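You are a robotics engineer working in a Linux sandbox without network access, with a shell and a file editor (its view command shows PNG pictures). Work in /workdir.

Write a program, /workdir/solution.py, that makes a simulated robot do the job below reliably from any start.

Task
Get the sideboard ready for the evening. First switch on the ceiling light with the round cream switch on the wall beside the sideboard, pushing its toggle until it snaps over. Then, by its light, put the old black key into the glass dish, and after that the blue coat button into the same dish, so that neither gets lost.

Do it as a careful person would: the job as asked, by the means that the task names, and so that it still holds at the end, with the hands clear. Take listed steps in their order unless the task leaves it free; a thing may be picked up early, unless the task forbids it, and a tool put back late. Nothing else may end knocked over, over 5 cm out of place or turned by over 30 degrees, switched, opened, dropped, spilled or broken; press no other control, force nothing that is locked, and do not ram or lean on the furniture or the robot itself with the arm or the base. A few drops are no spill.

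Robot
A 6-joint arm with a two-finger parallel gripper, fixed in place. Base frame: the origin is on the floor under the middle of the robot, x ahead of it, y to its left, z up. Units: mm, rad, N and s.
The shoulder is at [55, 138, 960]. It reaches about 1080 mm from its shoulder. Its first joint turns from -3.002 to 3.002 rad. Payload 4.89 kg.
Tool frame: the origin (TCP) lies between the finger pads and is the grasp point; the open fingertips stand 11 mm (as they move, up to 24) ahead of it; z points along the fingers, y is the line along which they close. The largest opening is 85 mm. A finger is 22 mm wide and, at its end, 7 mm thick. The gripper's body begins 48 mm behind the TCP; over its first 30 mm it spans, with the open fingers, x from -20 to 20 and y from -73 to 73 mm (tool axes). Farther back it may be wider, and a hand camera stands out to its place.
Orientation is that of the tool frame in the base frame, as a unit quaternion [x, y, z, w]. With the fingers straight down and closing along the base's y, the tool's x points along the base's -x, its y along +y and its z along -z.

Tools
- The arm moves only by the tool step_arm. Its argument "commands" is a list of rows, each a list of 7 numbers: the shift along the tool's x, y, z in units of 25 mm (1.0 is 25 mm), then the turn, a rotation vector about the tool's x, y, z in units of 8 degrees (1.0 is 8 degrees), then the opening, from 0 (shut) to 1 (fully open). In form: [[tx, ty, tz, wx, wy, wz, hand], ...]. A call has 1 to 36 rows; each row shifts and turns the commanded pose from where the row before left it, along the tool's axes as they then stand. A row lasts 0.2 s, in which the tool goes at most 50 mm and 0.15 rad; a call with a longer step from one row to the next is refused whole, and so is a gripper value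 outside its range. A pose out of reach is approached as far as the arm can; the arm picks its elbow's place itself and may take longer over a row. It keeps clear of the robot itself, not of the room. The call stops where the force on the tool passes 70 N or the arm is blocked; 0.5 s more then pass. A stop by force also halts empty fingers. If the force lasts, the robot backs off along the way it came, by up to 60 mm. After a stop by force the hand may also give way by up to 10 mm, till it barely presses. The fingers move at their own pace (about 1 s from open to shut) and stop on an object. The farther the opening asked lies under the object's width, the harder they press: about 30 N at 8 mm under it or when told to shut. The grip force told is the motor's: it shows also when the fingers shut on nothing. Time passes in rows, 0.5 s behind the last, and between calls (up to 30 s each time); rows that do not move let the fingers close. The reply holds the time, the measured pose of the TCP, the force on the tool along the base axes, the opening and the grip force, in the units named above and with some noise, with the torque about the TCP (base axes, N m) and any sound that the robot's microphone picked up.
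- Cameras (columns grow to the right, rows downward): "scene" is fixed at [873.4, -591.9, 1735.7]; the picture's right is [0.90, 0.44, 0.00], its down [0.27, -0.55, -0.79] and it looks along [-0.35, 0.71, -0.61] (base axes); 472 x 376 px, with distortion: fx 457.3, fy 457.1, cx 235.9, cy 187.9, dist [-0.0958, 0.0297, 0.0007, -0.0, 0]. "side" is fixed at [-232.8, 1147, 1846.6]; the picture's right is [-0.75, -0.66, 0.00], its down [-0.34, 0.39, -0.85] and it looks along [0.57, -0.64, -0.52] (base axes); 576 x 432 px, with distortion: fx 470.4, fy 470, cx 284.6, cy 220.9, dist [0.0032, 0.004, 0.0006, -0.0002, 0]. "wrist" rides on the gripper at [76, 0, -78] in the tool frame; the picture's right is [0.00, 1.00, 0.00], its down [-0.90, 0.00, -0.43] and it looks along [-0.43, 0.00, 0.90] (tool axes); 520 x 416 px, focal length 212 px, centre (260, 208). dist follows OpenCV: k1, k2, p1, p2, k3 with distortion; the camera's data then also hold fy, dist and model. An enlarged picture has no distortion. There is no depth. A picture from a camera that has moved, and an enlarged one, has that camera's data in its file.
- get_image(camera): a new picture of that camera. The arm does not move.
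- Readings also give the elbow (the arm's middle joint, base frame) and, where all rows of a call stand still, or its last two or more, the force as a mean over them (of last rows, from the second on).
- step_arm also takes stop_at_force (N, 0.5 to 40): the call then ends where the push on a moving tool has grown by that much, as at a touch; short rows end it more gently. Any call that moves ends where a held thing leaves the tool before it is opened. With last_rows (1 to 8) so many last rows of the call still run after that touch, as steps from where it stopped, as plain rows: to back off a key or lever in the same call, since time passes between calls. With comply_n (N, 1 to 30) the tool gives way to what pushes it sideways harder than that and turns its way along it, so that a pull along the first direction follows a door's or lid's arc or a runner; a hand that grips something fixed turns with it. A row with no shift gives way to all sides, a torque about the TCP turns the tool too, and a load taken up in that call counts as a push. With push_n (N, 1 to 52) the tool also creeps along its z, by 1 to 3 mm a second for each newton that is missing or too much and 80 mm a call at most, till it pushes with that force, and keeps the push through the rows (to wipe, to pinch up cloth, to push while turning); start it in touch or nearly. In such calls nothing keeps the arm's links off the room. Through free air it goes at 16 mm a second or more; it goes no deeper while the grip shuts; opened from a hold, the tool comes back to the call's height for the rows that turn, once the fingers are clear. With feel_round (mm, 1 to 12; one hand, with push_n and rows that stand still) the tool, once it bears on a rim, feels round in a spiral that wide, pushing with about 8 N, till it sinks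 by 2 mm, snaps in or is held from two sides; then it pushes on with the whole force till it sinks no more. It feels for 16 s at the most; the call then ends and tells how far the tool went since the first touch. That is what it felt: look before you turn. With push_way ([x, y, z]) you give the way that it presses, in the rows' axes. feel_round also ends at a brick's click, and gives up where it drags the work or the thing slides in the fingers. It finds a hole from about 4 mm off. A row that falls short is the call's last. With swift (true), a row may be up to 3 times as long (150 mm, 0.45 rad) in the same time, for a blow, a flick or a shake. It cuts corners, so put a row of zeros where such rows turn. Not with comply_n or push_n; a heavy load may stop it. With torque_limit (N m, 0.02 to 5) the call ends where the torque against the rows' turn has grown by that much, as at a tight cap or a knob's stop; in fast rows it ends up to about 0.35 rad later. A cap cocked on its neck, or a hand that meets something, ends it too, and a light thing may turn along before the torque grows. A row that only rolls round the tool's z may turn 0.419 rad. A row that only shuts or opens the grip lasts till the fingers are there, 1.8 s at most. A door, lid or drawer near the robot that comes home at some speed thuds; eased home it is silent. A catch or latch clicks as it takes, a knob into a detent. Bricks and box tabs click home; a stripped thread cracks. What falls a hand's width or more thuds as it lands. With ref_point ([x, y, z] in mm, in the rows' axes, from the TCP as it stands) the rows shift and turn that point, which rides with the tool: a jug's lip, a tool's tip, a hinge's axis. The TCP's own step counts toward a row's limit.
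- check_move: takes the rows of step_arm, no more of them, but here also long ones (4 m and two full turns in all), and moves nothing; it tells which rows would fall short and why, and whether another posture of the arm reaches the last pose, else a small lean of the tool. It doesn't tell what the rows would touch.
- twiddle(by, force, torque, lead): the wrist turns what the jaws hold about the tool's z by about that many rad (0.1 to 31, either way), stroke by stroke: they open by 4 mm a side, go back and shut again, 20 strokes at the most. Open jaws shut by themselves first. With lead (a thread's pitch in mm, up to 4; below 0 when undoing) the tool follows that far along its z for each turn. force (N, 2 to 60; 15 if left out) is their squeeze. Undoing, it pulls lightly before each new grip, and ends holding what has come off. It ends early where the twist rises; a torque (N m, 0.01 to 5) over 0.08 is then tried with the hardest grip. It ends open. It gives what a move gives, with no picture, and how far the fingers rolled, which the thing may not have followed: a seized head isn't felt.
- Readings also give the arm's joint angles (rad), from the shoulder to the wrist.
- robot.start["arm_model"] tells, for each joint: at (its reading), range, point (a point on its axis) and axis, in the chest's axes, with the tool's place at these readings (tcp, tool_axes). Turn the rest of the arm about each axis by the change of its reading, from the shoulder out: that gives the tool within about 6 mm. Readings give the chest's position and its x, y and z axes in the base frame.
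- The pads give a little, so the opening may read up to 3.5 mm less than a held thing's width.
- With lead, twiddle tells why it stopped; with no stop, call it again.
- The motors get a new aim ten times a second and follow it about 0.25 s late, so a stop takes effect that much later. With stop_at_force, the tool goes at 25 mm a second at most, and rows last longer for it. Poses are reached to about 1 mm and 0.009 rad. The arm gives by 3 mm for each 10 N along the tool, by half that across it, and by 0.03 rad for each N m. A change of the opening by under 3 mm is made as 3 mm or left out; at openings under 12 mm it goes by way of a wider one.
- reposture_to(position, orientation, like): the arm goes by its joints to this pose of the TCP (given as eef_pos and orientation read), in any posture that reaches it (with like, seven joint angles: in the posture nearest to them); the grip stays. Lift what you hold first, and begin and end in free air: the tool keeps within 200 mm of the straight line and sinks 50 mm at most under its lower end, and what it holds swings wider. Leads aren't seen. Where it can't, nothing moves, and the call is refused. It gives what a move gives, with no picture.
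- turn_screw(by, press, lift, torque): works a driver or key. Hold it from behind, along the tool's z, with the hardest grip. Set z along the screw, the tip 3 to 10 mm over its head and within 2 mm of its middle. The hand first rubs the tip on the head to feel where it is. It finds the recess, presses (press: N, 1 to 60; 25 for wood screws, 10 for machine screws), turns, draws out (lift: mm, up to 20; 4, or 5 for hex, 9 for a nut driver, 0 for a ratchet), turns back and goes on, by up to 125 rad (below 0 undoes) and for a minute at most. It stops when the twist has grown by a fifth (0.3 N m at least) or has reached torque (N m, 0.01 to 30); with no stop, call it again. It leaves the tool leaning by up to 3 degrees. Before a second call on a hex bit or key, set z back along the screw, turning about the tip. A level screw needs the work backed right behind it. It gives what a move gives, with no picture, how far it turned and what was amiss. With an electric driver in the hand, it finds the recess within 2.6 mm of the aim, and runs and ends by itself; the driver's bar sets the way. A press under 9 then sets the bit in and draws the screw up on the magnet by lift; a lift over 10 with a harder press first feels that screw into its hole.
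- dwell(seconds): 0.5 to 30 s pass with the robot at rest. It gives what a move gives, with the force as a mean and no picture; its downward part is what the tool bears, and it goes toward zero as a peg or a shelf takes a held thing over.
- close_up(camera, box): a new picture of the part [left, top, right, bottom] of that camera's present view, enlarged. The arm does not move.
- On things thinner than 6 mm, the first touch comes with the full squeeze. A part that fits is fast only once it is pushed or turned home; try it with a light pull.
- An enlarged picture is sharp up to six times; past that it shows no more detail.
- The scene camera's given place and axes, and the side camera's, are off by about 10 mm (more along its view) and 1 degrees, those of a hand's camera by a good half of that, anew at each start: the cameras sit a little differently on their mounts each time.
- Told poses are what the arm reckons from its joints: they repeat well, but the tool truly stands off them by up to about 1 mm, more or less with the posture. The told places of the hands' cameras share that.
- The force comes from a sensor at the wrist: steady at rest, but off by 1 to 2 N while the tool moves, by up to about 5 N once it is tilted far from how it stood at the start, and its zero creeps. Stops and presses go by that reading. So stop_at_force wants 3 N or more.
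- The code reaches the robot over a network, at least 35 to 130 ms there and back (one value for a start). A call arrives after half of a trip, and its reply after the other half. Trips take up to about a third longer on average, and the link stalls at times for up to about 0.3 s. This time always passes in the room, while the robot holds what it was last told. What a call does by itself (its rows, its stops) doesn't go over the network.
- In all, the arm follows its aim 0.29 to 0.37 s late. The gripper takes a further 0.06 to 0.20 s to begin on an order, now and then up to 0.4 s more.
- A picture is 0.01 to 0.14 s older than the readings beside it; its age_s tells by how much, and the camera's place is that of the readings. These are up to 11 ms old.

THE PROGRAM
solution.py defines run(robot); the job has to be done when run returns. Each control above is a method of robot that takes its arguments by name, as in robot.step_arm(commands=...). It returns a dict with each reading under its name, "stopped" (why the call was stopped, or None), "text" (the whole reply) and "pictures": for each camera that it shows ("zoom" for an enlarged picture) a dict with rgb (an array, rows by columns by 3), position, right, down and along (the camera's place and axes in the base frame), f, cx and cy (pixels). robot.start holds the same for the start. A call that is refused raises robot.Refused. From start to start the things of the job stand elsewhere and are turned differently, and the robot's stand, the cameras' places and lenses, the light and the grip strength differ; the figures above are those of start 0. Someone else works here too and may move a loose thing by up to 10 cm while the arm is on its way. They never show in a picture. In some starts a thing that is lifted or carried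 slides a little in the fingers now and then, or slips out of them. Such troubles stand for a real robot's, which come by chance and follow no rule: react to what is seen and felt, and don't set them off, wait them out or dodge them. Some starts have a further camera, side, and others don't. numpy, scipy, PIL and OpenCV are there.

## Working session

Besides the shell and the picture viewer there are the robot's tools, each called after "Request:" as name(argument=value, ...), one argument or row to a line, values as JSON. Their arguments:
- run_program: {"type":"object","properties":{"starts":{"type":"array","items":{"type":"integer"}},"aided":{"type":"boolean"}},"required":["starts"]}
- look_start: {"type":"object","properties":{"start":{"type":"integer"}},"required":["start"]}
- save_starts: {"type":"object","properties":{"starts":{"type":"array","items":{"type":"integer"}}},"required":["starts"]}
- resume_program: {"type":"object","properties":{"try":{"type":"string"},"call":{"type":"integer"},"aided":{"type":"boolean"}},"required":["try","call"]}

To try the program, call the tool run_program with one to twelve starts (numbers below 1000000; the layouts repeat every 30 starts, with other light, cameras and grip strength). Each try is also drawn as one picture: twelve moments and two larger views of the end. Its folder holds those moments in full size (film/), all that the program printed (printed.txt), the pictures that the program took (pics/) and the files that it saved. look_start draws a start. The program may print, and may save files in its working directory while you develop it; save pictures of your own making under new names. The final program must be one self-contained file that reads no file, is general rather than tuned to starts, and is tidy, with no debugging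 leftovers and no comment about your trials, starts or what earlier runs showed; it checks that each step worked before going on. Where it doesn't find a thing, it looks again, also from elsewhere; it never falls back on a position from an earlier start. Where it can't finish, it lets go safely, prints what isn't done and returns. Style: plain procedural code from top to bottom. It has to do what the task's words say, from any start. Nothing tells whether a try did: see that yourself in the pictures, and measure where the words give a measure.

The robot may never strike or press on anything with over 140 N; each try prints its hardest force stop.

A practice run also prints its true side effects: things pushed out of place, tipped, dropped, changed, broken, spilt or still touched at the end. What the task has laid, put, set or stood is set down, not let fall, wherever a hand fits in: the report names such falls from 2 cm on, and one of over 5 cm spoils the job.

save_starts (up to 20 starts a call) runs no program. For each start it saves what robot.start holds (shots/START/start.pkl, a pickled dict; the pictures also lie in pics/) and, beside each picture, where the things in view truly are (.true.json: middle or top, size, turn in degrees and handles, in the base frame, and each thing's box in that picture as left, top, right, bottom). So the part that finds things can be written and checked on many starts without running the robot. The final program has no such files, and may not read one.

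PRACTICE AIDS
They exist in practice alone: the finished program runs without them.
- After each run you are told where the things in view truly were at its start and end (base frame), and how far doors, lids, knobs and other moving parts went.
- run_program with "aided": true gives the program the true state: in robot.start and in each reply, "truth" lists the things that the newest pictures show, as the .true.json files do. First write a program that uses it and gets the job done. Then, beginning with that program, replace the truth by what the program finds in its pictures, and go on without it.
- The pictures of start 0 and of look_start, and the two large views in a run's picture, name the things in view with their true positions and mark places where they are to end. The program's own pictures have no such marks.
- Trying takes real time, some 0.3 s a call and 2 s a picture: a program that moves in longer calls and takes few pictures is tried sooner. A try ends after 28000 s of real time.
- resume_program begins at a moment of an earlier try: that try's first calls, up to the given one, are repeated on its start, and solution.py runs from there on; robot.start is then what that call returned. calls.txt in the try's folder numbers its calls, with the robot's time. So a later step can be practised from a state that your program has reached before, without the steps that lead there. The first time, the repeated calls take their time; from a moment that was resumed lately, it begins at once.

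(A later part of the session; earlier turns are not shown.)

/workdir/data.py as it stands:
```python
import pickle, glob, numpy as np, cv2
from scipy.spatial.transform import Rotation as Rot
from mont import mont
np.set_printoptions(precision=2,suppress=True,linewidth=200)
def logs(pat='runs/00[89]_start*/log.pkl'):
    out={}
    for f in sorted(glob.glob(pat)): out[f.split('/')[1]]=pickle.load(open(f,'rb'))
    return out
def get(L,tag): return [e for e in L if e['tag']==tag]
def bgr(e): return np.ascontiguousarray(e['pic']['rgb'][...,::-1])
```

Request:
run_program(
  starts=[1020,1021,1022,1023,1024,1025,1026,1027,1028,1029],
)

```text
start 1020: the program ran to its end; ended at 148 s after 111 calls; force stops 0; side effects: none; picture: runs/039_start1020/film.png
truly, at the start (base frame, mm): kitchen light switch middle [884.0, -200.0, 1257.0], turned to 0.0 degrees (shut 0.0, open 48.0); old key middle [521.0, 690.0, 854.0], turned -97.0 degrees; glass dish middle [642.0, 303.0, 870.0], turned -77.0 degrees; coat button middle [580.0, 145.0, 852.0], turned 131.0 degrees
truly, at the end (base frame, mm): kitchen light switch middle [884.0, -200.0, 1243.0], turned to 48.0 degrees (shut 0.0, open 48.0); old key middle [642.0, 303.0, 877.0], turned -138.0 degrees; glass dish middle [643.0, 303.0, 870.0], turned -76.0 degrees; coat button middle [657.0, 283.0, 857.0], turned 67.0 degrees; book middle [655.0, 532.0, 858.0], turned -20.0 degrees; right sideboard drawer middle [629.0, 232.0, 721.0], slid to 0.0 (shut 0.0, open 274.0); Bouchons drawer middle [820.0, 305.0, 1341.0], slid to 0.0 (shut 0.0, open 107.0); Timbres drawer middle [820.0, 455.0, 1341.0], slid to 0.0 (shut 0.0, open 107.0); Graines drawer middle [820.0, 155.0, 1341.0], slid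 to 0.0 (shut 0.0, open 107.0); left sideboard drawer middle [628.0, 608.0, 721.0], slid to 0.0 (shut 0.0, open 274.0); enamel jug middle [700.0, 750.0, 920.0], turned -180.0 degrees
truly, parts that move: kitchen light switch turns from 0 (shut) to 48 (open) degrees: 0 at the start, 0 to 48 on the way, 48 at the end; Graines drawer slides from 0 (shut) to 107 (open) mm: 0 at the start, 0 to 0 on the way, 0 at the end; Bouchons drawer slides from 0 (shut) to 107 (open) mm: 0 at the start, 0 to 0 on the way, 0 at the end; right sideboard drawer slides from 0 (shut) to 274 (open) mm: 0 at the start, 0 to 0 on the way, 0 at the end; Timbres drawer slides from 0 (shut) to 107 (open) mm: 0 at the start, 0 to 0 on the way, 0 at the end; Boutons drawer slides from 0 (shut) to 107 (open) mm: 0 at the start, 0 to 0 on the way, 0 at the end; left sideboard drawer slides from 0 (shut) to 274 (open) mm: 0 at the start, 0 to 0 on the way, 0 at the end
Done: the light is on, and the key and the button lie in the dish.

start 1021: the program ran to its end; ended at 207 s after 146 calls; force stops 0; side effects: none; picture: runs/039_start1021/film.png
truly, at the start (base frame, mm): kitchen light switch middle [834.0, -150.0, 1257.0], turned to 0.0 degrees (shut 0.0, open 48.0); old key middle [472.0, 739.0, 854.0], turned -134.0 degrees; glass dish middle [542.0, 313.0, 870.0], turned -61.0 degrees; coat button middle [545.0, 183.0, 852.0], turned -66.0 degrees; Graines drawer middle [770.0, 205.0, 1341.0], slid to 0.0 (shut 0.0, open 107.0)
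truly, at the end (base frame, mm): kitchen light switch middle [834.0, -150.0, 1243.0], turned to 48.0 degrees (shut 0.0, open 48.0); old key middle [541.0, 315.0, 876.0], turned -153.0 degrees; glass dish middle [541.0, 314.0, 870.0], turned -61.0 degrees; coat button middle [531.0, 339.0, 857.0], turned 35.0 degrees; book middle [646.0, 530.0, 858.0], turned -20.0 degrees; right sideboard drawer middle [579.0, 282.0, 721.0], slid to 0.0 (shut 0.0, open 274.0); Bouchons drawer middle [770.0, 355.0, 1341.0], slid to 0.0 (shut 0.0, open 107.0); left sideboard drawer middle [579.0, 658.0, 721.0], slid to 0.0 (shut 0.0, open 274.0); Timbres drawer middle [770.0, 505.0, 1341.0], slid to 0.0 (shut 0.0, open 107.0)
truly, parts that move: kitchen light switch turns from 0 (shut) to 48 (open) degrees: 0 at the start, 0 to 48 on the way, 48 at the end; Graines drawer slides from 0 (shut) to 107 (open) mm: 0 at the start, 0 to 0 on the way, 0 at the end; Bouchons drawer slides from 0 (shut) to 107 (open) mm: 0 at the start, 0 to 0 on the way, 0 at the end; right sideboard drawer slides from 0 (shut) to 274 (open) mm: 0 at the start, 0 to 0 on the way, 0 at the end; Timbres drawer slides from 0 (shut) to 107 (open) mm: 0 at the start, 0 to 0 on the way, 0 at the end; Boutons drawer slides from 0 (shut) to 107 (open) mm: 0 at the start, 0 to 0 on the way, 0 at the end; left sideboard drawer slides from 0 (shut) to 274 (open) mm: 0 at the start, 0 to 0 on the way, 0 at the end
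Trying again: stopped in row 4: the held thing left the tool; the commanded pose is now the measured one.
Done: the light is on, and the key and the button lie in the dish.

start 1022: the program ran to its end; ended at 150 s after 111 calls; force stops 0; side effects: none; picture: runs/039_start1022/film.png
truly, at the start (base frame, mm): kitchen light switch middle [834.0, -150.0, 1257.0], turned to 0.0 degrees (shut 0.0, open 48.0); old key middle [505.0, 714.0, 854.0], turned 170.0 degrees; glass dish middle [593.0, 322.0, 870.0], turned -5.0 degrees; coat button middle [599.0, 180.0, 852.0], turned 114.0 degrees; Graines drawer middle [770.0, 205.0, 1341.0], slid to 0.0 (shut 0.0, open 107.0); clay pot middle [790.0, 230.0, 1457.0], turned -90.0 degrees
truly, at the end (base frame, mm): kitchen light switch middle [834.0, -150.0, 1243.0], turned to 48.0 degrees (shut 0.0, open 48.0); old key middle [594.0, 324.0, 877.0], turned 175.0 degrees; glass dish middle [594.0, 323.0, 870.0], turned -7.0 degrees; coat button middle [593.0, 349.0, 857.0], turned -177.0 degrees; book middle [578.0, 530.0, 858.0], turned -20.0 degrees; Bouchons drawer middle [770.0, 355.0, 1341.0], slid to 0.0 (shut 0.0, open 107.0); Timbres drawer middle [770.0, 505.0, 1341.0], slid to 0.0 (shut 0.0, open 107.0); Graines drawer middle [770.0, 205.0, 1341.0], slid to 0.0 (shut 0.0, open 107.0); enamel jug middle [650.0, 800.0, 920.0], turned -180.0 degrees; Boutons drawer middle [770.0, 655.0, 1341.0], slid to 0.0 (shut 0.0, open 107.0)
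truly, parts that move: kitchen light switch turns from 0 (shut) to 48 (open) degrees: 0 at the start, 0 to 48 on the way, 48 at the end; Graines drawer slides from 0 (shut) to 107 (open) mm: 0 at the start, 0 to 0 on the way, 0 at the end; Bouchons drawer slides from 0 (shut) to 107 (open) mm: 0 at the start, 0 to 0 on the way, 0 at the end; Timbres drawer slides from 0 (shut) to 107 (open) mm: 0 at the start, 0 to 0 on the way, 0 at the end; Boutons drawer slides from 0 (shut) to 107 (open) mm: 0 at the start, 0 to 0 on the way, 0 at the end
Done: the light is on, and the key and the button lie in the dish.

start 1023: the program ran to its end; ended at 210 s after 146 calls; force stops 0; side effects: none; picture: runs/039_start1023/film.png
truly, at the start (base frame, mm): kitchen light switch middle [834.0, -100.0, 1257.0], turned to 0.0 degrees (shut 0.0, open 48.0); old key middle [412.0, 859.0, 854.0], turned 111.0 degrees; glass dish middle [603.0, 425.0, 870.0], turned -5.0 degrees; coat button middle [603.0, 246.0, 852.0], turned -121.0 degrees; Graines drawer middle [770.0, 255.0, 1341.0], slid to 0.0 (shut 0.0, open 107.0); clay pot middle [790.0, 280.0, 1457.0], turned -90.0 degrees; Bouchons drawer middle [770.0, 405.0, 1341.0], slid to 0.0 (shut 0.0, open 107.0)
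truly, at the end (base frame, mm): kitchen light switch middle [834.0, -100.0, 1243.0], turned to 48.0 degrees (shut 0.0, open 48.0); old key middle [603.0, 426.0, 876.0], turned 62.0 degrees; glass dish middle [604.0, 426.0, 870.0], turned -4.0 degrees; coat button middle [626.0, 413.0, 857.0], turned -142.0 degrees; book middle [605.0, 620.0, 858.0], turned -20.0 degrees; enamel jug middle [650.0, 850.0, 920.0], turned -180.0 degrees; Graines drawer middle [770.0, 255.0, 1341.0], slid to 0.0 (shut 0.0, open 107.0)
truly, parts that move: kitchen light switch turns from 0 (shut) to 48 (open) degrees: 0 at the start, 0 to 48 on the way, 48 at the end; Graines drawer slides from 0 (shut) to 107 (open) mm: 0 at the start, 0 to 0 on the way, 0 at the end; Bouchons drawer slides from 0 (shut) to 107 (open) mm: 0 at the start, 0 to 0 on the way, 0 at the end
Trying again: the button is no longer where it was.
Done: the light is on, and the key and the button lie in the dish.

start 1024: the program ran to its end; ended at 256 s after 181 calls; force stops 0; side effects: none; picture: runs/039_start1024/film.png
truly, at the start (base frame, mm): kitchen light switch middle [834.0, -200.0, 1257.0], turned to 0.0 degrees (shut 0.0, open 48.0); old key middle [498.0, 700.0, 854.0], turned -16.0 degrees; glass dish middle [530.0, 244.0, 870.0], turned 81.0 degrees; coat button middle [603.0, 120.0, 852.0], turned 59.0 degrees; Graines drawer middle [770.0, 155.0, 1341.0], slid to 0.0 (shut 0.0, open 107.0); Bouchons drawer middle [770.0, 305.0, 1341.0], slid to 0.0 (shut 0.0, open 107.0)
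truly, at the end (base frame, mm): kitchen light switch middle [834.0, -200.0, 1243.0], turned to 48.0 degrees (shut 0.0, open 48.0); old key middle [532.0, 245.0, 877.0], turned -103.0 degrees; glass dish middle [531.0, 245.0, 870.0], turned 82.0 degrees; coat button middle [557.0, 244.0, 857.0], turned 34.0 degrees; book middle [667.0, 480.0, 858.0], turned -20.0 degrees; right sideboard drawer middle [579.0, 232.0, 721.0], slid to 0.0 (shut 0.0, open 274.0); Bouchons drawer middle [770.0, 305.0, 1341.0], slid to 0.0 (shut 0.0, open 107.0); Graines drawer middle [770.0, 155.0, 1341.0], slid to 0.0 (shut 0.0, open 107.0); Timbres drawer middle [770.0, 455.0, 1341.0], slid to 0.0 (shut 0.0, open 107.0)
truly, parts that move: kitchen light switch turns from 0 (shut) to 48 (open) degrees: 0 at the start, 0 to 48 on the way, 48 at the end; Graines drawer slides from 0 (shut) to 107 (open) mm: 0 at the start, 0 to 0 on the way, 0 at the end; Bouchons drawer slides from 0 (shut) to 107 (open) mm: 0 at the start, 0 to 0 on the way, 0 at the end; right sideboard drawer slides from 0 (shut) to 274 (open) mm: 0 at the start, 0 to 0 on the way, 0 at the end; Timbres drawer slides from 0 (shut) to 107 (open) mm: 0 at the start, 0 to 0 on the way, 0 at the end; Boutons drawer slides from 0 (shut) to 107 (open) mm: 0 at the start, 0 to 0 on the way, 0 at the end; left sideboard drawer slides from 0 (shut) to 274 (open) mm: 0 at the start, 0 to 0 on the way, 0 at the end
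Trying again: stopped in row 4: the held thing left the tool; the commanded pose is now the measured one.
Trying again: the key is no longer where it was.
Done: the light is on, and the key and the button lie in the dish.

start 1025: the program ran to its end; ended at 233 s after 170 calls; force stops 0; side effects: none; picture: runs/039_start1025/film.png
truly, at the start (base frame, mm): kitchen light switch middle [834.0, -200.0, 1257.0], turned to 0.0 degrees (shut 0.0, open 48.0); old key middle [430.0, 674.0, 854.0], turned -35.0 degrees; glass dish middle [600.0, 284.0, 870.0], turned -110.0 degrees; coat button middle [589.0, 131.0, 852.0], turned 42.0 degrees
truly, at the end (base frame, mm): kitchen light switch middle [834.0, -200.0, 1243.0], turned to 48.0 degrees (shut 0.0, open 48.0); old key middle [611.0, 290.0, 878.0], turned -150.0 degrees; glass dish middle [600.0, 284.0, 870.0], turned -110.0 degrees; coat button middle [613.0, 261.0, 857.0], turned -2.0 degrees; book middle [605.0, 496.0, 858.0], turned -20.0 degrees; right sideboard drawer middle [579.0, 232.0, 721.0], slid to 0.0 (shut 0.0, open 274.0); Bouchons drawer middle [770.0, 305.0, 1341.0], slid to 0.0 (shut 0.0, open 107.0); Timbres drawer middle [770.0, 455.0, 1341.0], slid to 0.0 (shut 0.0, open 107.0); Graines drawer middle [770.0, 155.0, 1341.0], slid to 0.0 (shut 0.0, open 107.0); left sideboard drawer middle [578.0, 608.0, 721.0], slid to 0.0 (shut 0.0, open 274.0)
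truly, parts that move: kitchen light switch turns from 0 (shut) to 48 (open) degrees: 0 at the start, 0 to 48 on the way, 48 at the end; Graines drawer slides from 0 (shut) to 107 (open) mm: 0 at the start, 0 to 0 on the way, 0 at the end; Bouchons drawer slides from 0 (shut) to 107 (open) mm: 0 at the start, 0 to 0 on the way, 0 at the end; right sideboard drawer slides from 0 (shut) to 274 (open) mm: 0 at the start, 0 to 0 on the way, 0 at the end; Timbres drawer slides from 0 (shut) to 107 (open) mm: 0 at the start, 0 to 0 on the way, 0 at the end; Boutons drawer slides from 0 (shut) to 107 (open) mm: 0 at the start, 0 to 0 on the way, 0 at the end; left sideboard drawer slides from 0 (shut) to 274 (open) mm: 0 at the start, 0 to 0 on the way, 0 at the end
Trying again: the key could not be lowered into the dish.
Trying again: the button is no longer where it was.
Done: the light is on, and the key and the button lie in the dish.

start 1026: the program ran to its end; ended at 155 s after 111 calls; force stops 0; side effects: none; picture: runs/039_start1026/film.png
truly, at the start (base frame, mm): kitchen light switch middle [834.0, -150.0, 1257.0], turned to 0.0 degrees (shut 0.0, open 48.0); old key middle [475.0, 755.0, 854.0], turned -91.0 degrees; glass dish middle [545.0, 329.0, 870.0], turned 8.0 degrees; coat button middle [564.0, 177.0, 852.0], turned 48.0 degrees
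truly, at the end (base frame, mm): kitchen light switch middle [834.0, -150.0, 1243.0], turned to 48.0 degrees (shut 0.0, open 48.0); old key middle [546.0, 330.0, 876.0], turned -131.0 degrees; glass dish middle [546.0, 329.0, 870.0], turned 8.0 degrees; coat button middle [565.0, 311.0, 857.0], turned -12.0 degrees; book middle [605.0, 567.0, 858.0], turned -20.0 degrees; right sideboard drawer middle [579.0, 282.0, 721.0], slid to 0.0 (shut 0.0, open 274.0); Bouchons drawer middle [770.0, 355.0, 1341.0], slid to 0.0 (shut 0.0, open 107.0); Timbres drawer middle [770.0, 505.0, 1341.0], slid to 0.0 (shut 0.0, open 107.0); Graines drawer middle [770.0, 205.0, 1341.0], slid to 0.0 (shut 0.0, open 107.0); left sideboard drawer middle [578.0, 658.0, 721.0], slid to 0.0 (shut 0.0, open 274.0)
truly, parts that move: kitchen light switch turns from 0 (shut) to 48 (open) degrees: 0 at the start, 0 to 48 on the way, 48 at the end; Graines drawer slides from 0 (shut) to 107 (open) mm: 0 at the start, 0 to 0 on the way, 0 at the end; Bouchons drawer slides from 0 (shut) to 107 (open) mm: 0 at the start, 0 to 0 on the way, 0 at the end; right sideboard drawer slides from 0 (shut) to 274 (open) mm: 0 at the start, 0 to 0 on the way, 0 at the end; Timbres drawer slides from 0 (shut) to 107 (open) mm: 0 at the start, 0 to 0 on the way, 0 at the end; Boutons drawer slides from 0 (shut) to 107 (open) mm: 0 at the start, 0 to 0 on the way, 0 at the end; left sideboard drawer slides from 0 (shut) to 274 (open) mm: 0 at the start, 0 to 0 on the way, 0 at the end
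Done: the light is on, and the key and the button lie in the dish.

start 1027: the program ran to its end; ended at 151 s after 111 calls; force stops 0; side effects: none; picture: runs/039_start1027/film.png
truly, at the start (base frame, mm): kitchen light switch middle [784.0, -150.0, 1257.0], turned to 0.0 degrees (shut 0.0, open 48.0); old key middle [384.0, 791.0, 854.0], turned -45.0 degrees; glass dish middle [521.0, 371.0, 870.0], turned 11.0 degrees; coat button middle [534.0, 220.0, 852.0], turned -14.0 degrees
truly, at the end (base frame, mm): kitchen light switch middle [784.0, -150.0, 1243.0], turned to 48.0 degrees (shut 0.0, open 48.0); old key middle [522.0, 371.0, 876.0], turned -107.0 degrees; glass dish middle [521.0, 371.0, 870.0], turned 10.0 degrees; coat button middle [547.0, 365.0, 857.0], turned -42.0 degrees; book middle [555.0, 570.0, 858.0], turned -20.0 degrees; right sideboard drawer middle [529.0, 282.0, 721.0], slid to 0.0 (shut 0.0, open 274.0); Bouchons drawer middle [720.0, 355.0, 1341.0], slid to 0.0 (shut 0.0, open 107.0); Timbres drawer middle [720.0, 505.0, 1341.0], slid to 0.0 (shut 0.0, open 107.0); left sideboard drawer middle [528.0, 658.0, 721.0], slid to 0.0 (shut 0.0, open 274.0); Graines drawer middle [720.0, 205.0, 1341.0], slid to 0.0 (shut 0.0, open 107.0); enamel jug middle [600.0, 800.0, 920.0], turned -180.0 degrees; Boutons drawer middle [720.0, 655.0, 1341.0], slid to 0.0 (shut 0.0, open 107.0)
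truly, parts that move: kitchen light switch turns from 0 (shut) to 48 (open) degrees: 0 at the start, 0 to 48 on the way, 48 at the end; Graines drawer slides from 0 (shut) to 107 (open) mm: 0 at the start, 0 to 0 on the way, 0 at the end; Bouchons drawer slides from 0 (shut) to 107 (open) mm: 0 at the start, 0 to 0 on the way, 0 at the end; right sideboard drawer slides from 0 (shut) to 274 (open) mm: 0 at the start, 0 to 0 on the way, 0 at the end; Timbres drawer slides from 0 (shut) to 107 (open) mm: 0 at the start, 0 to 0 on the way, 0 at the end; Boutons drawer slides from 0 (shut) to 107 (open) mm: 0 at the start, 0 to 0 on the way, 0 at the end; left sideboard drawer slides from 0 (shut) to 274 (open) mm: 0 at the start, 0 to 0 on the way, 0 at the end
Done: the light is on, and the key and the button lie in the dish.

start 1028: the program ran to its end; ended at 171 s after 130 calls; force stops 0; side effects: none; picture: runs/039_start1028/film.png
truly, at the start (base frame, mm): kitchen light switch middle [784.0, -150.0, 1257.0], turned to 0.0 degrees (shut 0.0, open 48.0); old key middle [434.0, 679.0, 854.0], turned -82.0 degrees; glass dish middle [586.0, 305.0, 870.0], turned 99.0 degrees; coat button middle [525.0, 196.0, 852.0], turned -64.0 degrees; Graines drawer middle [720.0, 205.0, 1341.0], slid to 0.0 (shut 0.0, open 107.0); Bouchons drawer middle [720.0, 355.0, 1341.0], slid to 0.0 (shut 0.0, open 107.0); clay pot middle [740.0, 230.0, 1457.0], turned -90.0 degrees
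truly, at the end (base frame, mm): kitchen light switch middle [784.0, -150.0, 1243.0], turned to 48.0 degrees (shut 0.0, open 48.0); old key middle [587.0, 304.0, 877.0], turned -143.0 degrees; glass dish middle [587.0, 304.0, 870.0], turned 99.0 degrees; coat button middle [602.0, 283.0, 857.0], turned -138.0 degrees; book middle [613.0, 530.0, 858.0], turned -20.0 degrees; right sideboard drawer middle [529.0, 282.0, 721.0], slid to 0.0 (shut 0.0, open 274.0); Bouchons drawer middle [720.0, 355.0, 1341.0], slid to 0.0 (shut 0.0, open 107.0); Graines drawer middle [720.0, 205.0, 1341.0], slid to 0.0 (shut 0.0, open 107.0); Timbres drawer middle [720.0, 505.0, 1341.0], slid to 0.0 (shut 0.0, open 107.0)
truly, parts that move: kitchen light switch turns from 0 (shut) to 48 (open) degrees: 0 at the start, 0 to 48 on the way, 48 at the end; Graines drawer slides from 0 (shut) to 107 (open) mm: 0 at the start, 0 to 0 on the way, 0 at the end; Bouchons drawer slides from 0 (shut) to 107 (open) mm: 0 at the start, 0 to 0 on the way, 0 at the end; right sideboard drawer slides from 0 (shut) to 274 (open) mm: 0 at the start, 0 to 0 on the way, 0 at the end; Timbres drawer slides from 0 (shut) to 107 (open) mm: 0 at the start, 0 to 0 on the way, 0 at the end; Boutons drawer slides from 0 (shut) to 107 (open) mm: 0 at the start, 0 to 0 on the way, 0 at the end; left sideboard drawer slides from 0 (shut) to 274 (open) mm: 0 at the start, 0 to 0 on the way, 0 at the end
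Trying again: stopped in row 1: the held thing left the tool; the commanded pose is now the measured one.
Done: the light is on, and the key and the button lie in the dish.

start 1029: the program ran to its end; ended at 236 s after 176 calls; force stops 0; side effects: none; picture: runs/039_start1029/film.png
truly, at the start (base frame, mm): kitchen light switch middle [784.0, -150.0, 1257.0], turned to 0.0 degrees (shut 0.0, open 48.0); old key middle [459.0, 703.0, 854.0], turned -91.0 degrees; glass dish middle [566.0, 318.0, 870.0], turned 170.0 degrees; coat button middle [582.0, 187.0, 852.0], turned -98.0 degrees; Graines drawer middle [720.0, 205.0, 1341.0], slid to 0.0 (shut 0.0, open 107.0); Bouchons drawer middle [720.0, 355.0, 1341.0], slid to 0.0 (shut 0.0, open 107.0); clay pot middle [740.0, 230.0, 1457.0], turned -90.0 degrees
truly, at the end (base frame, mm): kitchen light switch middle [784.0, -150.0, 1243.0], turned to 48.0 degrees (shut 0.0, open 48.0); old key middle [577.0, 327.0, 879.0], turned -146.0 degrees; glass dish middle [567.0, 318.0, 870.0], turned 172.0 degrees; coat button middle [582.0, 298.0, 857.0], turned 56.0 degrees; book middle [523.0, 530.0, 858.0], turned -20.0 degrees; Bouchons drawer middle [720.0, 355.0, 1341.0], slid to 0.0 (shut 0.0, open 107.0); Graines drawer middle [720.0, 205.0, 1341.0], slid to 0.0 (shut 0.0, open 107.0); Timbres drawer middle [720.0, 505.0, 1341.0], slid to 0.0 (shut 0.0, open 107.0)
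truly, parts that move: kitchen light switch turns from 0 (shut) to 48 (open) degrees: 0 at the start, 0 to 48 on the way, 48 at the end; Graines drawer slides from 0 (shut) to 107 (open) mm: 0 at the start, 0 to 0 on the way, 0 at the end; Bouchons drawer slides from 0 (shut) to 107 (open) mm: 0 at the start, 0 to 0 on the way, 0 at the end; Timbres drawer slides from 0 (shut) to 107 (open) mm: 0 at the start, 0 to 0 on the way, 0 at the end; Boutons drawer slides from 0 (shut) to 107 (open) mm: 0 at the start, 0 to 0 on the way, 0 at the end
Trying again: the key could not be lowered into the dish.
Trying again: stopped in row 6: the held thing left the tool; the commanded pose is now the measured one.
Done: the light is on, and the key and the button lie in the dish.
```

```bash
cd /workdir; ls runs/039_start1025; cut -c1-230 runs/039_start1025/calls.txt | sed -n 55,115p
```

```text
calls.txt
film
film.png
pics
printed.txt
solution.py
55 72.7 s step_arm
56 73.7 s dwell
57 73.8 s get_image
58 75.3 s step_arm
59 77.6 s step_arm
60 79.5 s step_arm
61 80.3 s step_arm
62 81.8 s step_arm
63 86.1 s step_arm
64 87.2 s dwell
65 87.2 s get_image
66 88.3 s step_arm
67 90.2 s step_arm
68 91.0 s step_arm
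69 92.3 s step_arm
70 93.4 s dwell
71 93.4 s get_image
72 94.5 s step_arm
73 96.4 s step_arm
74 97.2 s step_arm
75 98.3 s step_arm
76 99.4 s dwell
77 99.4 s get_image
78 100.5 s step_arm
79 102.4 s step_arm
80 103.3 s step_arm
81 104.2 s step_arm
82 105.2 s dwell
83 105.3 s get_image
84 106.4 s step_arm
85 108.4 s step_arm
86 109.5 s dwell
87 110.7 s step_arm
88 112.4 s step_arm
89 113.4 s step_arm
90 114.9 s step_arm
91 116.8 s step_arm
92 118.5 s step_arm
93 119.5 s dwell
94 119.6 s get_image
95 121.4 s step_arm
96 122.5 s dwell
97 122.6 s get_image
98 124.2 s step_arm
99 125.3 s dwell
100 125.4 s get_image
101 127.9 s step_arm
102 129.0 s dwell
103 129.1 s get_image
104 138.9 s step_arm
105 139.9 s dwell
106 140.0 s get_image
107 142.2 s step_arm
108 143.2 s dwell
109 143.3 s get_image
110 147.5 s step_arm
111 148.5 s dwell
112 148.6 s get_image
113 150.8 s step_arm
114 151.8 s dwell
115 151.9 s get_image
```

View /workdir/runs/039_start1025/film.png

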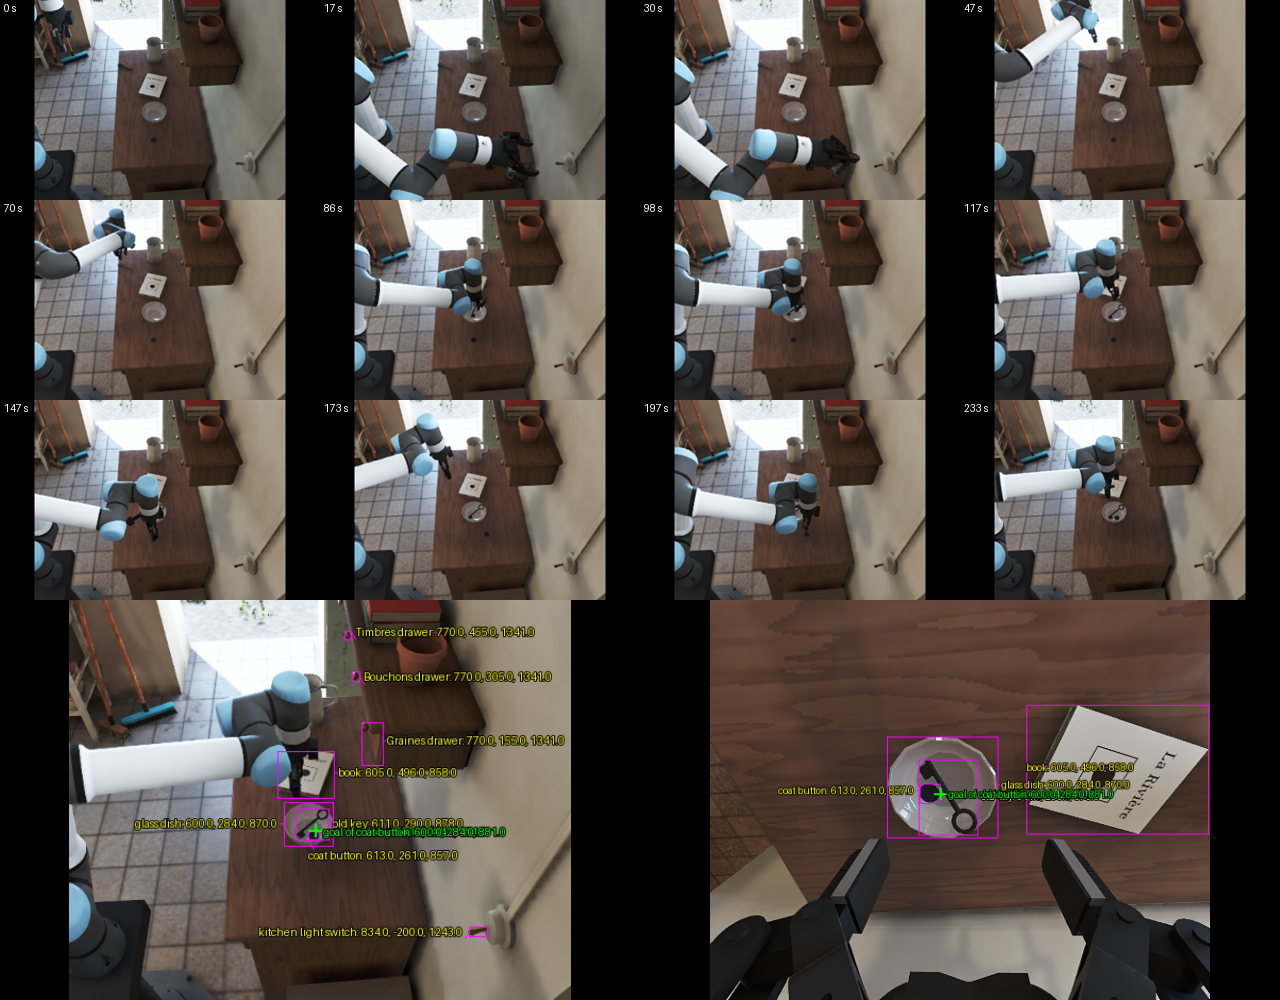

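```bash
cd /workdir; ls runs/039_start1025/pics | tr '\n' ' '; echo; ls runs/039_start1029/pics | tr '\n' ' '; cat mont.py; cat harness.txt; cat mkresume.py
```

```text
000_scene.json 000_scene.png 000_side.json 000_side.png 000_wrist.json 000_wrist.png 005_wrist.json 005_wrist.png 006_zoom.json 006_zoom.png 009_wrist.json 009_wrist.png 010_zoom.json 010_zoom.png 014_wrist.json 014_wrist.png 015_zoom.json 015_zoom.png 018_wrist.json 018_wrist.png 019_zoom.json 019_zoom.png 023_wrist.json 023_wrist.png 024_zoom.json 024_zoom.png 025_zoom.json 025_zoom.png 036_wrist.json 036_wrist.png 037_zoom.json 037_zoom.png 042_wrist.json 042_wrist.png 046_wrist.json 046_wrist.png 049_wrist.json 049_wrist.png 053_wrist.json 053_wrist.png 057_wrist.json 057_wrist.png 060_wrist.json 060_wrist.png 068_wrist.json 068_wrist.png 079_wrist.json 079_wrist.png 086_wrist.json 086_wrist.png 093_wrist.json 093_wrist.png 100_wrist.json 100_wrist.png 113_wrist.json 113_wrist.png 116_wrist.json 116_wrist.png 120_wrist.json 120_wrist.png 123_wrist.json 123_wrist.png 127_wrist.json 127_wrist.png 130_wrist.json 130_wrist.png 134_wrist.json 134_wrist.png 137_wrist.json 137_wrist.png 144_wrist.json 144_wrist.png 152_wrist.json 152_wrist.png 156_wrist.json 156_wrist.png 159_wrist.json 159_wrist.png 162_wrist.json 162_wrist.png 166_wrist.json 166_wrist.png 169_wrist.json 169_wrist.png 176_wrist.json 176_wrist.png 185_wrist.json 185_wrist.png 196_wrist.json 196_wrist.png 199_wrist.json 199_wrist.png 
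000_scene.json 000_scene.png 000_side.json 000_side.png 000_wrist.json 000_wrist.png 005_wrist.json 005_wrist.png 006_zoom.json 006_zoom.png 009_wrist.json 009_wrist.png 010_zoom.json 010_zoom.png 014_wrist.json 014_wrist.png 015_zoom.json 015_zoom.png 018_wrist.json 018_wrist.png 019_zoom.json 019_zoom.png 023_wrist.json 023_wrist.png 024_zoom.json 024_zoom.png 025_zoom.json 025_zoom.png 037_wrist.json 037_wrist.png 038_zoom.json 038_zoom.png 043_wrist.json 043_wrist.png 046_wrist.json 046_wrist.png 050_wrist.json 050_wrist.png 053_wrist.json 053_wrist.png 057_wrist.json 057_wrist.png 060_wrist.json 060_wrist.png 068_wrist.json 068_wrist.png 078_wrist.json 078_wrist.png 086_wrist.json 086_wrist.png 093_wrist.json 093_wrist.png 100_wrist.json 100_wrist.png 113_wrist.json 113_wrist.png 116_wrist.json 116_wrist.png 120_wrist.json 120_wrist.png 123_wrist.json 123_wrist.png 127_wrist.json 127_wrist.png 130_wrist.json 130_wrist.png 134_wrist.json 134_wrist.png 137_wrist.json 137_wrist.png 144_wrist.json 144_wrist.png 159_wrist.json 159_wrist.png 162_wrist.json 162_wrist.png 165_wrist.json 165_wrist.png 169_wrist.json 169_wrist.png 172_wrist.json 172_wrist.png 176_wrist.json 176_wrist.png 183_wrist.json 183_wrist.png 192_wrist.json 192_wrist.png 203_wrist.json 203_wrist.png 206_wrist.json 206_wrist.png import sys, cv2, numpy as np
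def mont(imgs, cols, scale=1.0, labels=None):
    h=max(i.shape[0] for i in imgs); w=max(i.shape[1] for i in imgs)
    rows=(len(imgs)+cols-1)//cols
    M=np.zeros((rows*h,cols*w,3),np.uint8)
    for k,i in enumerate(imgs):
        if i.ndim==2: i=cv2.cvtColor(i,cv2.COLOR_GRAY2BGR)
        i=i.copy()
        if labels: cv2.putText(i,str(labels[k]),(4,16),0,0.55,(0,255,255),2)
        M[(k//cols)*h:(k//cols)*h+i.shape[0],(k%cols)*w:(k%cols)*w+i.shape[1]]=i
    return cv2.resize(M,None,fx=scale,fy=scale,interpolation=cv2.INTER_AREA if scale<1 else cv2.INTER_CUBIC)
if __name__=='__main__':
    out=sys.argv[1]; cols=int(sys.argv[2]); sc=float(sys.argv[3]); fs=sys.argv[4:]
    cv2.imwrite(out,mont([cv2.imread(f) for f in fs],cols,sc,[f.replace('/pics','').replace('.png','')[-28:] for f in fs]))


# ======== practice harness (not part of the final program)
import pickle as _pk, sys as _sys, traceback as _tb
np.set_printoptions(precision=1, suppress=True, linewidth=200)
_LOG=[]; _T={}; _F=[None]
def _p(*a): print(*a,file=_F[0],flush=True)
class _R:
    def __init__(s,r): s.r=r; s.start=r.start; s.Refused=r.Refused; s.last=r.start; s.n=0; s.note(r.start)
    def note(s,x):
        for t in x.get('truth',[]): _T[t['name']]=t
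    def __getattr__(s,n):
        def f(**k):
            x=getattr(s.r,n)(**k); s.note(x); s.n+=1
            who=[fr.name for fr in _tb.extract_stack()[:-1] if fr.name not in('run','_run','<module>','move','go','w','look')][-2:]
            if n in('get_image','close_up'):
                _LOG.append(dict(tag=' '.join(who),pic=list(x['pictures'].values())[0],truth=dict(_T),n=s.n,mount=_JOB[0]['mount'] if _JOB else None,r={k:v for k,v in s.last.items() if k not in('pictures','truth')}))
            else:
                s.last=x
                if n!='dwell': _p(' ',s.n,'/'.join(who),x['time'],np.array(x['eef_pos']),'w',x['grip_width'],x['grip_force'],'F',x['contact_force'],(x['stopped'] or '')[11:50],x.get('heard',''))
            return x
        return f
_JOB=[]
def _wrap(name,show):
    g=globals()[name]
    def w(*a,**k):
        if a and isinstance(a[0],dict) and 'robot' in a[0] and not _JOB: _JOB.append(a[0])
        r=g(*a,**k); show(a,r); return r
    globals()[name]=w
_N=dict(key='old key',button='coat button',dish='glass dish')
def _fit(a,r):
    th=a[1]; t=_T.get(_N[th['name']])
    if r is None: _p('FIND',th['name'],th.get('thickness'),len(a[0]),'none',t and t['centre']); return
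    ax=r['axes'][:,0]
    _p('FIND',th['name'],th.get('thickness'),len(a[0]),round(r['score'],2),r['place'],'yaw',round(np.degrees(np.arctan2(ax[1],ax[0]))),'tilt',round(np.degrees(np.arcsin(ax[2]))),*(('ERR',r['place']-t['centre']-[0,0,21 if th is DISH else .5],t['yaw'],t['tilt']) if t else ()))
_wrap('find',_fit)
_wrap('refine',lambda a,r:_fit(a,r) if _tb.extract_stack()[-3].name in('pick_up','inspect') else None)
_wrap('sight_toggle',lambda a,r:_p('SIGHT',r and (r['pixel'],round(float(r['radius']),1),r['stem'])))
_wrap('calibrate',lambda a,r:_p('CAL',a[0]['mount'][:3],np.degrees(a[0]['mount'][3:]),r,_T.get('kitchen light switch',{}).get('pivot')))
_wrap('plan_pose',lambda a,r:_p('GRIP none') if r is None else _p('GRIP',r[0],'z',np.degrees(np.arcsin(r[1][2,:2])),'swivel',round(np.degrees(wrapped(np.arctan2(-r[1][1,0],-r[1][0,0])-bearing(r[0]))))))
_wrap('pick_up',lambda a,r:_p('INHAND',r[0],np.degrees(np.arcsin(r[1][0,2]))))
_wrap('map_top',lambda a,r:(_p('MAP top',round(a[0]['top'],1),[(h,int((a[0]['heights']==h).sum())) for h in np.unique(a[0]['heights']).tolist() if h>0 and (a[0]['heights']==h).sum()>150]),_p('BOARD',*a[0]['board']),_LOG[-1].update(room=a[0]['room'].astype(np.float32),obstacles=a[0]['heights'].astype(np.float32))))
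_wrap('slide_in_jaws',lambda a,r:_p('SLIDE',r))
_run=run
def run(robot):
    _F[0]=open('log.txt','w'); out=_sys.stdout
    class Tee:
        def write(s,t): _F[0].write(t); out.write(t[:90])
        def flush(s): pass
    _sys.stdout=Tee()
    try: _run(_R(robot))
    finally: _sys.stdout=out; _pk.dump(_LOG,open('log.pkl','wb'))
from data import *
import sys
k=sys.argv[1]; L=pickle.load(open(f'runs/{k}/log.pkl','rb')); piv=np.array([e for e in L if 'kitchen light switch' in e['truth']][0]['truth']['kitchen light switch']['pivot'])
m=L[-1]['mount']
open('solution.py','w').write(open('core.py').read()+open('harness.txt').read()+f'''
def switch_on(job):
    _JOB.append(job); job['switch']=np.array({(piv+[-19,0,8]).tolist()}); job['mount']=np.array({m.tolist()}); job['top']=848.
    job['opening']=job['reply']['grip_width']; rise(job); set_opening(job,OPEN)
''')
```

```bash
cd /workdir; A=runs/039_start1025/pics; B=runs/039_start1029/pics; python mont.py v/a.png 3 1.0 $A/068_wrist.png $A/079_wrist.png $A/100_wrist.png $B/068_wrist.png $B/078_wrist.png $B/100_wrist.png; cat core.py harness.txt > solution.py
```

```text
(no output)
```

View /workdir/v/a.png

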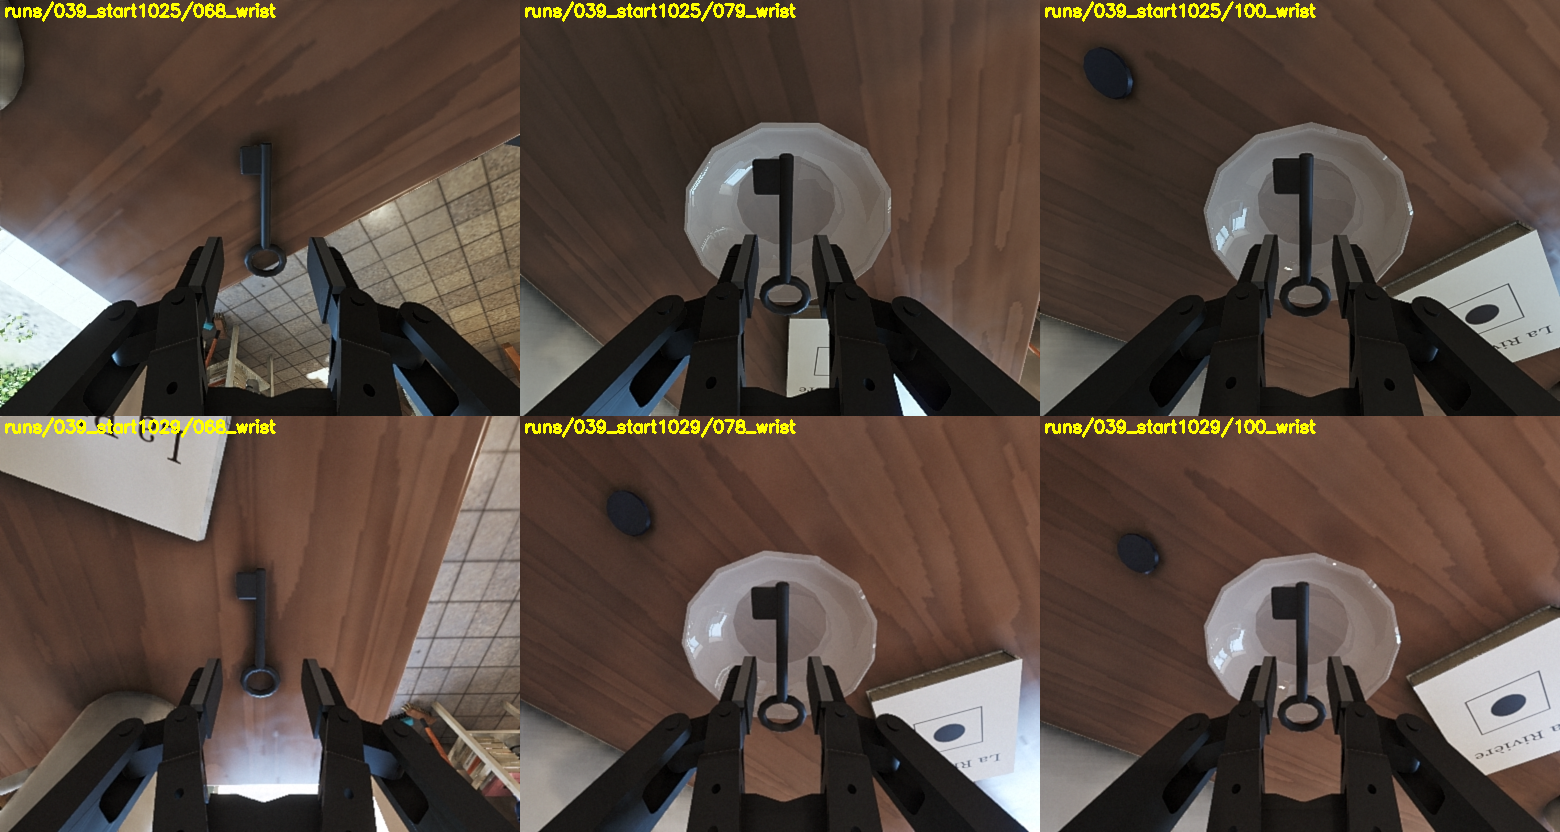

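Request:
run_program(
  starts=[1025,1029],
  aided=true,
)

```text
start 1025: the program ran to its end; ended at 394 s after 272 calls; force stops 0; side effects: none; picture: runs/040_start1025/film.png
truly, at the start (base frame, mm): kitchen light switch middle [834.0, -200.0, 1257.0], turned to 0.0 degrees (shut 0.0, open 48.0); old key middle [430.0, 674.0, 854.0], turned -35.0 degrees; glass dish middle [600.0, 284.0, 870.0], turned -110.0 degrees; coat button middle [589.0, 131.0, 852.0], turned 42.0 degrees
truly, at the end (base frame, mm): kitchen light switch middle [834.0, -200.0, 1243.0], turned to 48.0 degrees (shut 0.0, open 48.0); old key middle [600.0, 283.0, 876.0], turned -149.0 degrees; glass dish middle [600.0, 284.0, 870.0], turned -110.0 degrees; coat button middle [613.0, 261.0, 857.0], turned -26.0 degrees; book middle [605.0, 496.0, 858.0], turned -20.0 degrees; right sideboard drawer middle [579.0, 232.0, 721.0], slid to 0.0 (shut 0.0, open 274.0); Bouchons drawer middle [770.0, 305.0, 1341.0], slid to 0.0 (shut 0.0, open 107.0); Timbres drawer middle [770.0, 455.0, 1341.0], slid to 0.0 (shut 0.0, open 107.0); Graines drawer middle [770.0, 155.0, 1341.0], slid to 0.0 (shut 0.0, open 107.0); left sideboard drawer middle [578.0, 608.0, 721.0], slid to 0.0 (shut 0.0, open 274.0)
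truly, parts that move: kitchen light switch turns from 0 (shut) to 48 (open) degrees: 0 at the start, 0 to 48 on the way, 48 at the end; Graines drawer slides from 0 (shut) to 107 (open) mm: 0 at the start, 0 to 0 on the way, 0 at the end; Bouchons drawer slides from 0 (shut) to 107 (open) mm: 0 at the start, 0 to 0 on the way, 0 at the end; right sideboard drawer slides from 0 (shut) to 274 (open) mm: 0 at the start, 0 to 0 on the way, 0 at the end; Timbres drawer slides from 0 (shut) to 107 (open) mm: 0 at the start, 0 to 0 on the way, 0 at the end; Boutons drawer slides from 0 (shut) to 107 (open) mm: 0 at the start, 0 to 0 on the way, 0 at the end; left sideboard drawer slides from 0 (shut) to 274 (open) mm: 0 at the start, 0 to 0 on the way, 0 at the end
Trying again: stopped in row 7: the held thing left the tool; the commanded pose is now th
Trying again: stopped in row 4: the held thing left the tool; the commanded pose is now th
Trying again: stopped in row 8: the held thing left the tool; the commanded pose is now th
Trying again: the key had to be drawn clear first.
Trying again: the key could not be lowered into the dish.
Done: the light is on, and the key and the button lie in the dish.

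start 1029: the program ran to its end; ended at 337 s after 237 calls; force stops 0; side effects: none; picture: runs/040_start1029/film.png
truly, at the start (base frame, mm): kitchen light switch middle [784.0, -150.0, 1257.0], turned to 0.0 degrees (shut 0.0, open 48.0); old key middle [459.0, 703.0, 854.0], turned -91.0 degrees; glass dish middle [566.0, 318.0, 870.0], turned 170.0 degrees; coat button middle [582.0, 187.0, 852.0], turned -98.0 degrees; Graines drawer middle [720.0, 205.0, 1341.0], slid to 0.0 (shut 0.0, open 107.0); Bouchons drawer middle [720.0, 355.0, 1341.0], slid to 0.0 (shut 0.0, open 107.0); clay pot middle [740.0, 230.0, 1457.0], turned -90.0 degrees
truly, at the end (base frame, mm): kitchen light switch middle [784.0, -150.0, 1243.0], turned to 48.0 degrees (shut 0.0, open 48.0); old key middle [577.0, 326.0, 878.0], turned -143.0 degrees; glass dish middle [568.0, 318.0, 870.0], turned 172.0 degrees; coat button middle [583.0, 297.0, 857.0], turned -167.0 degrees; book middle [523.0, 530.0, 858.0], turned -20.0 degrees; Bouchons drawer middle [720.0, 355.0, 1341.0], slid to 0.0 (shut 0.0, open 107.0); Graines drawer middle [720.0, 205.0, 1341.0], slid to 0.0 (shut 0.0, open 107.0); Timbres drawer middle [720.0, 505.0, 1341.0], slid to 0.0 (shut 0.0, open 107.0)
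truly, parts that move: kitchen light switch turns from 0 (shut) to 48 (open) degrees: 0 at the start, 0 to 48 on the way, 48 at the end; Graines drawer slides from 0 (shut) to 107 (open) mm: 0 at the start, 0 to 0 on the way, 0 at the end; Bouchons drawer slides from 0 (shut) to 107 (open) mm: 0 at the start, 0 to 0 on the way, 0 at the end; Timbres drawer slides from 0 (shut) to 107 (open) mm: 0 at the start, 0 to 0 on the way, 0 at the end; Boutons drawer slides from 0 (shut) to 107 (open) mm: 0 at the start, 0 to 0 on the way, 0 at the end
Trying again: stopped in row 4: the held thing left the tool; the commanded pose is now th
Trying again: the key is no longer where it was.
Trying again: stopped in row 1: the held thing left the tool; the commanded pose is now th
Trying again: the key could not be lowered into the dish.
Done: the light is on, and the key and the button lie in the dish.
```

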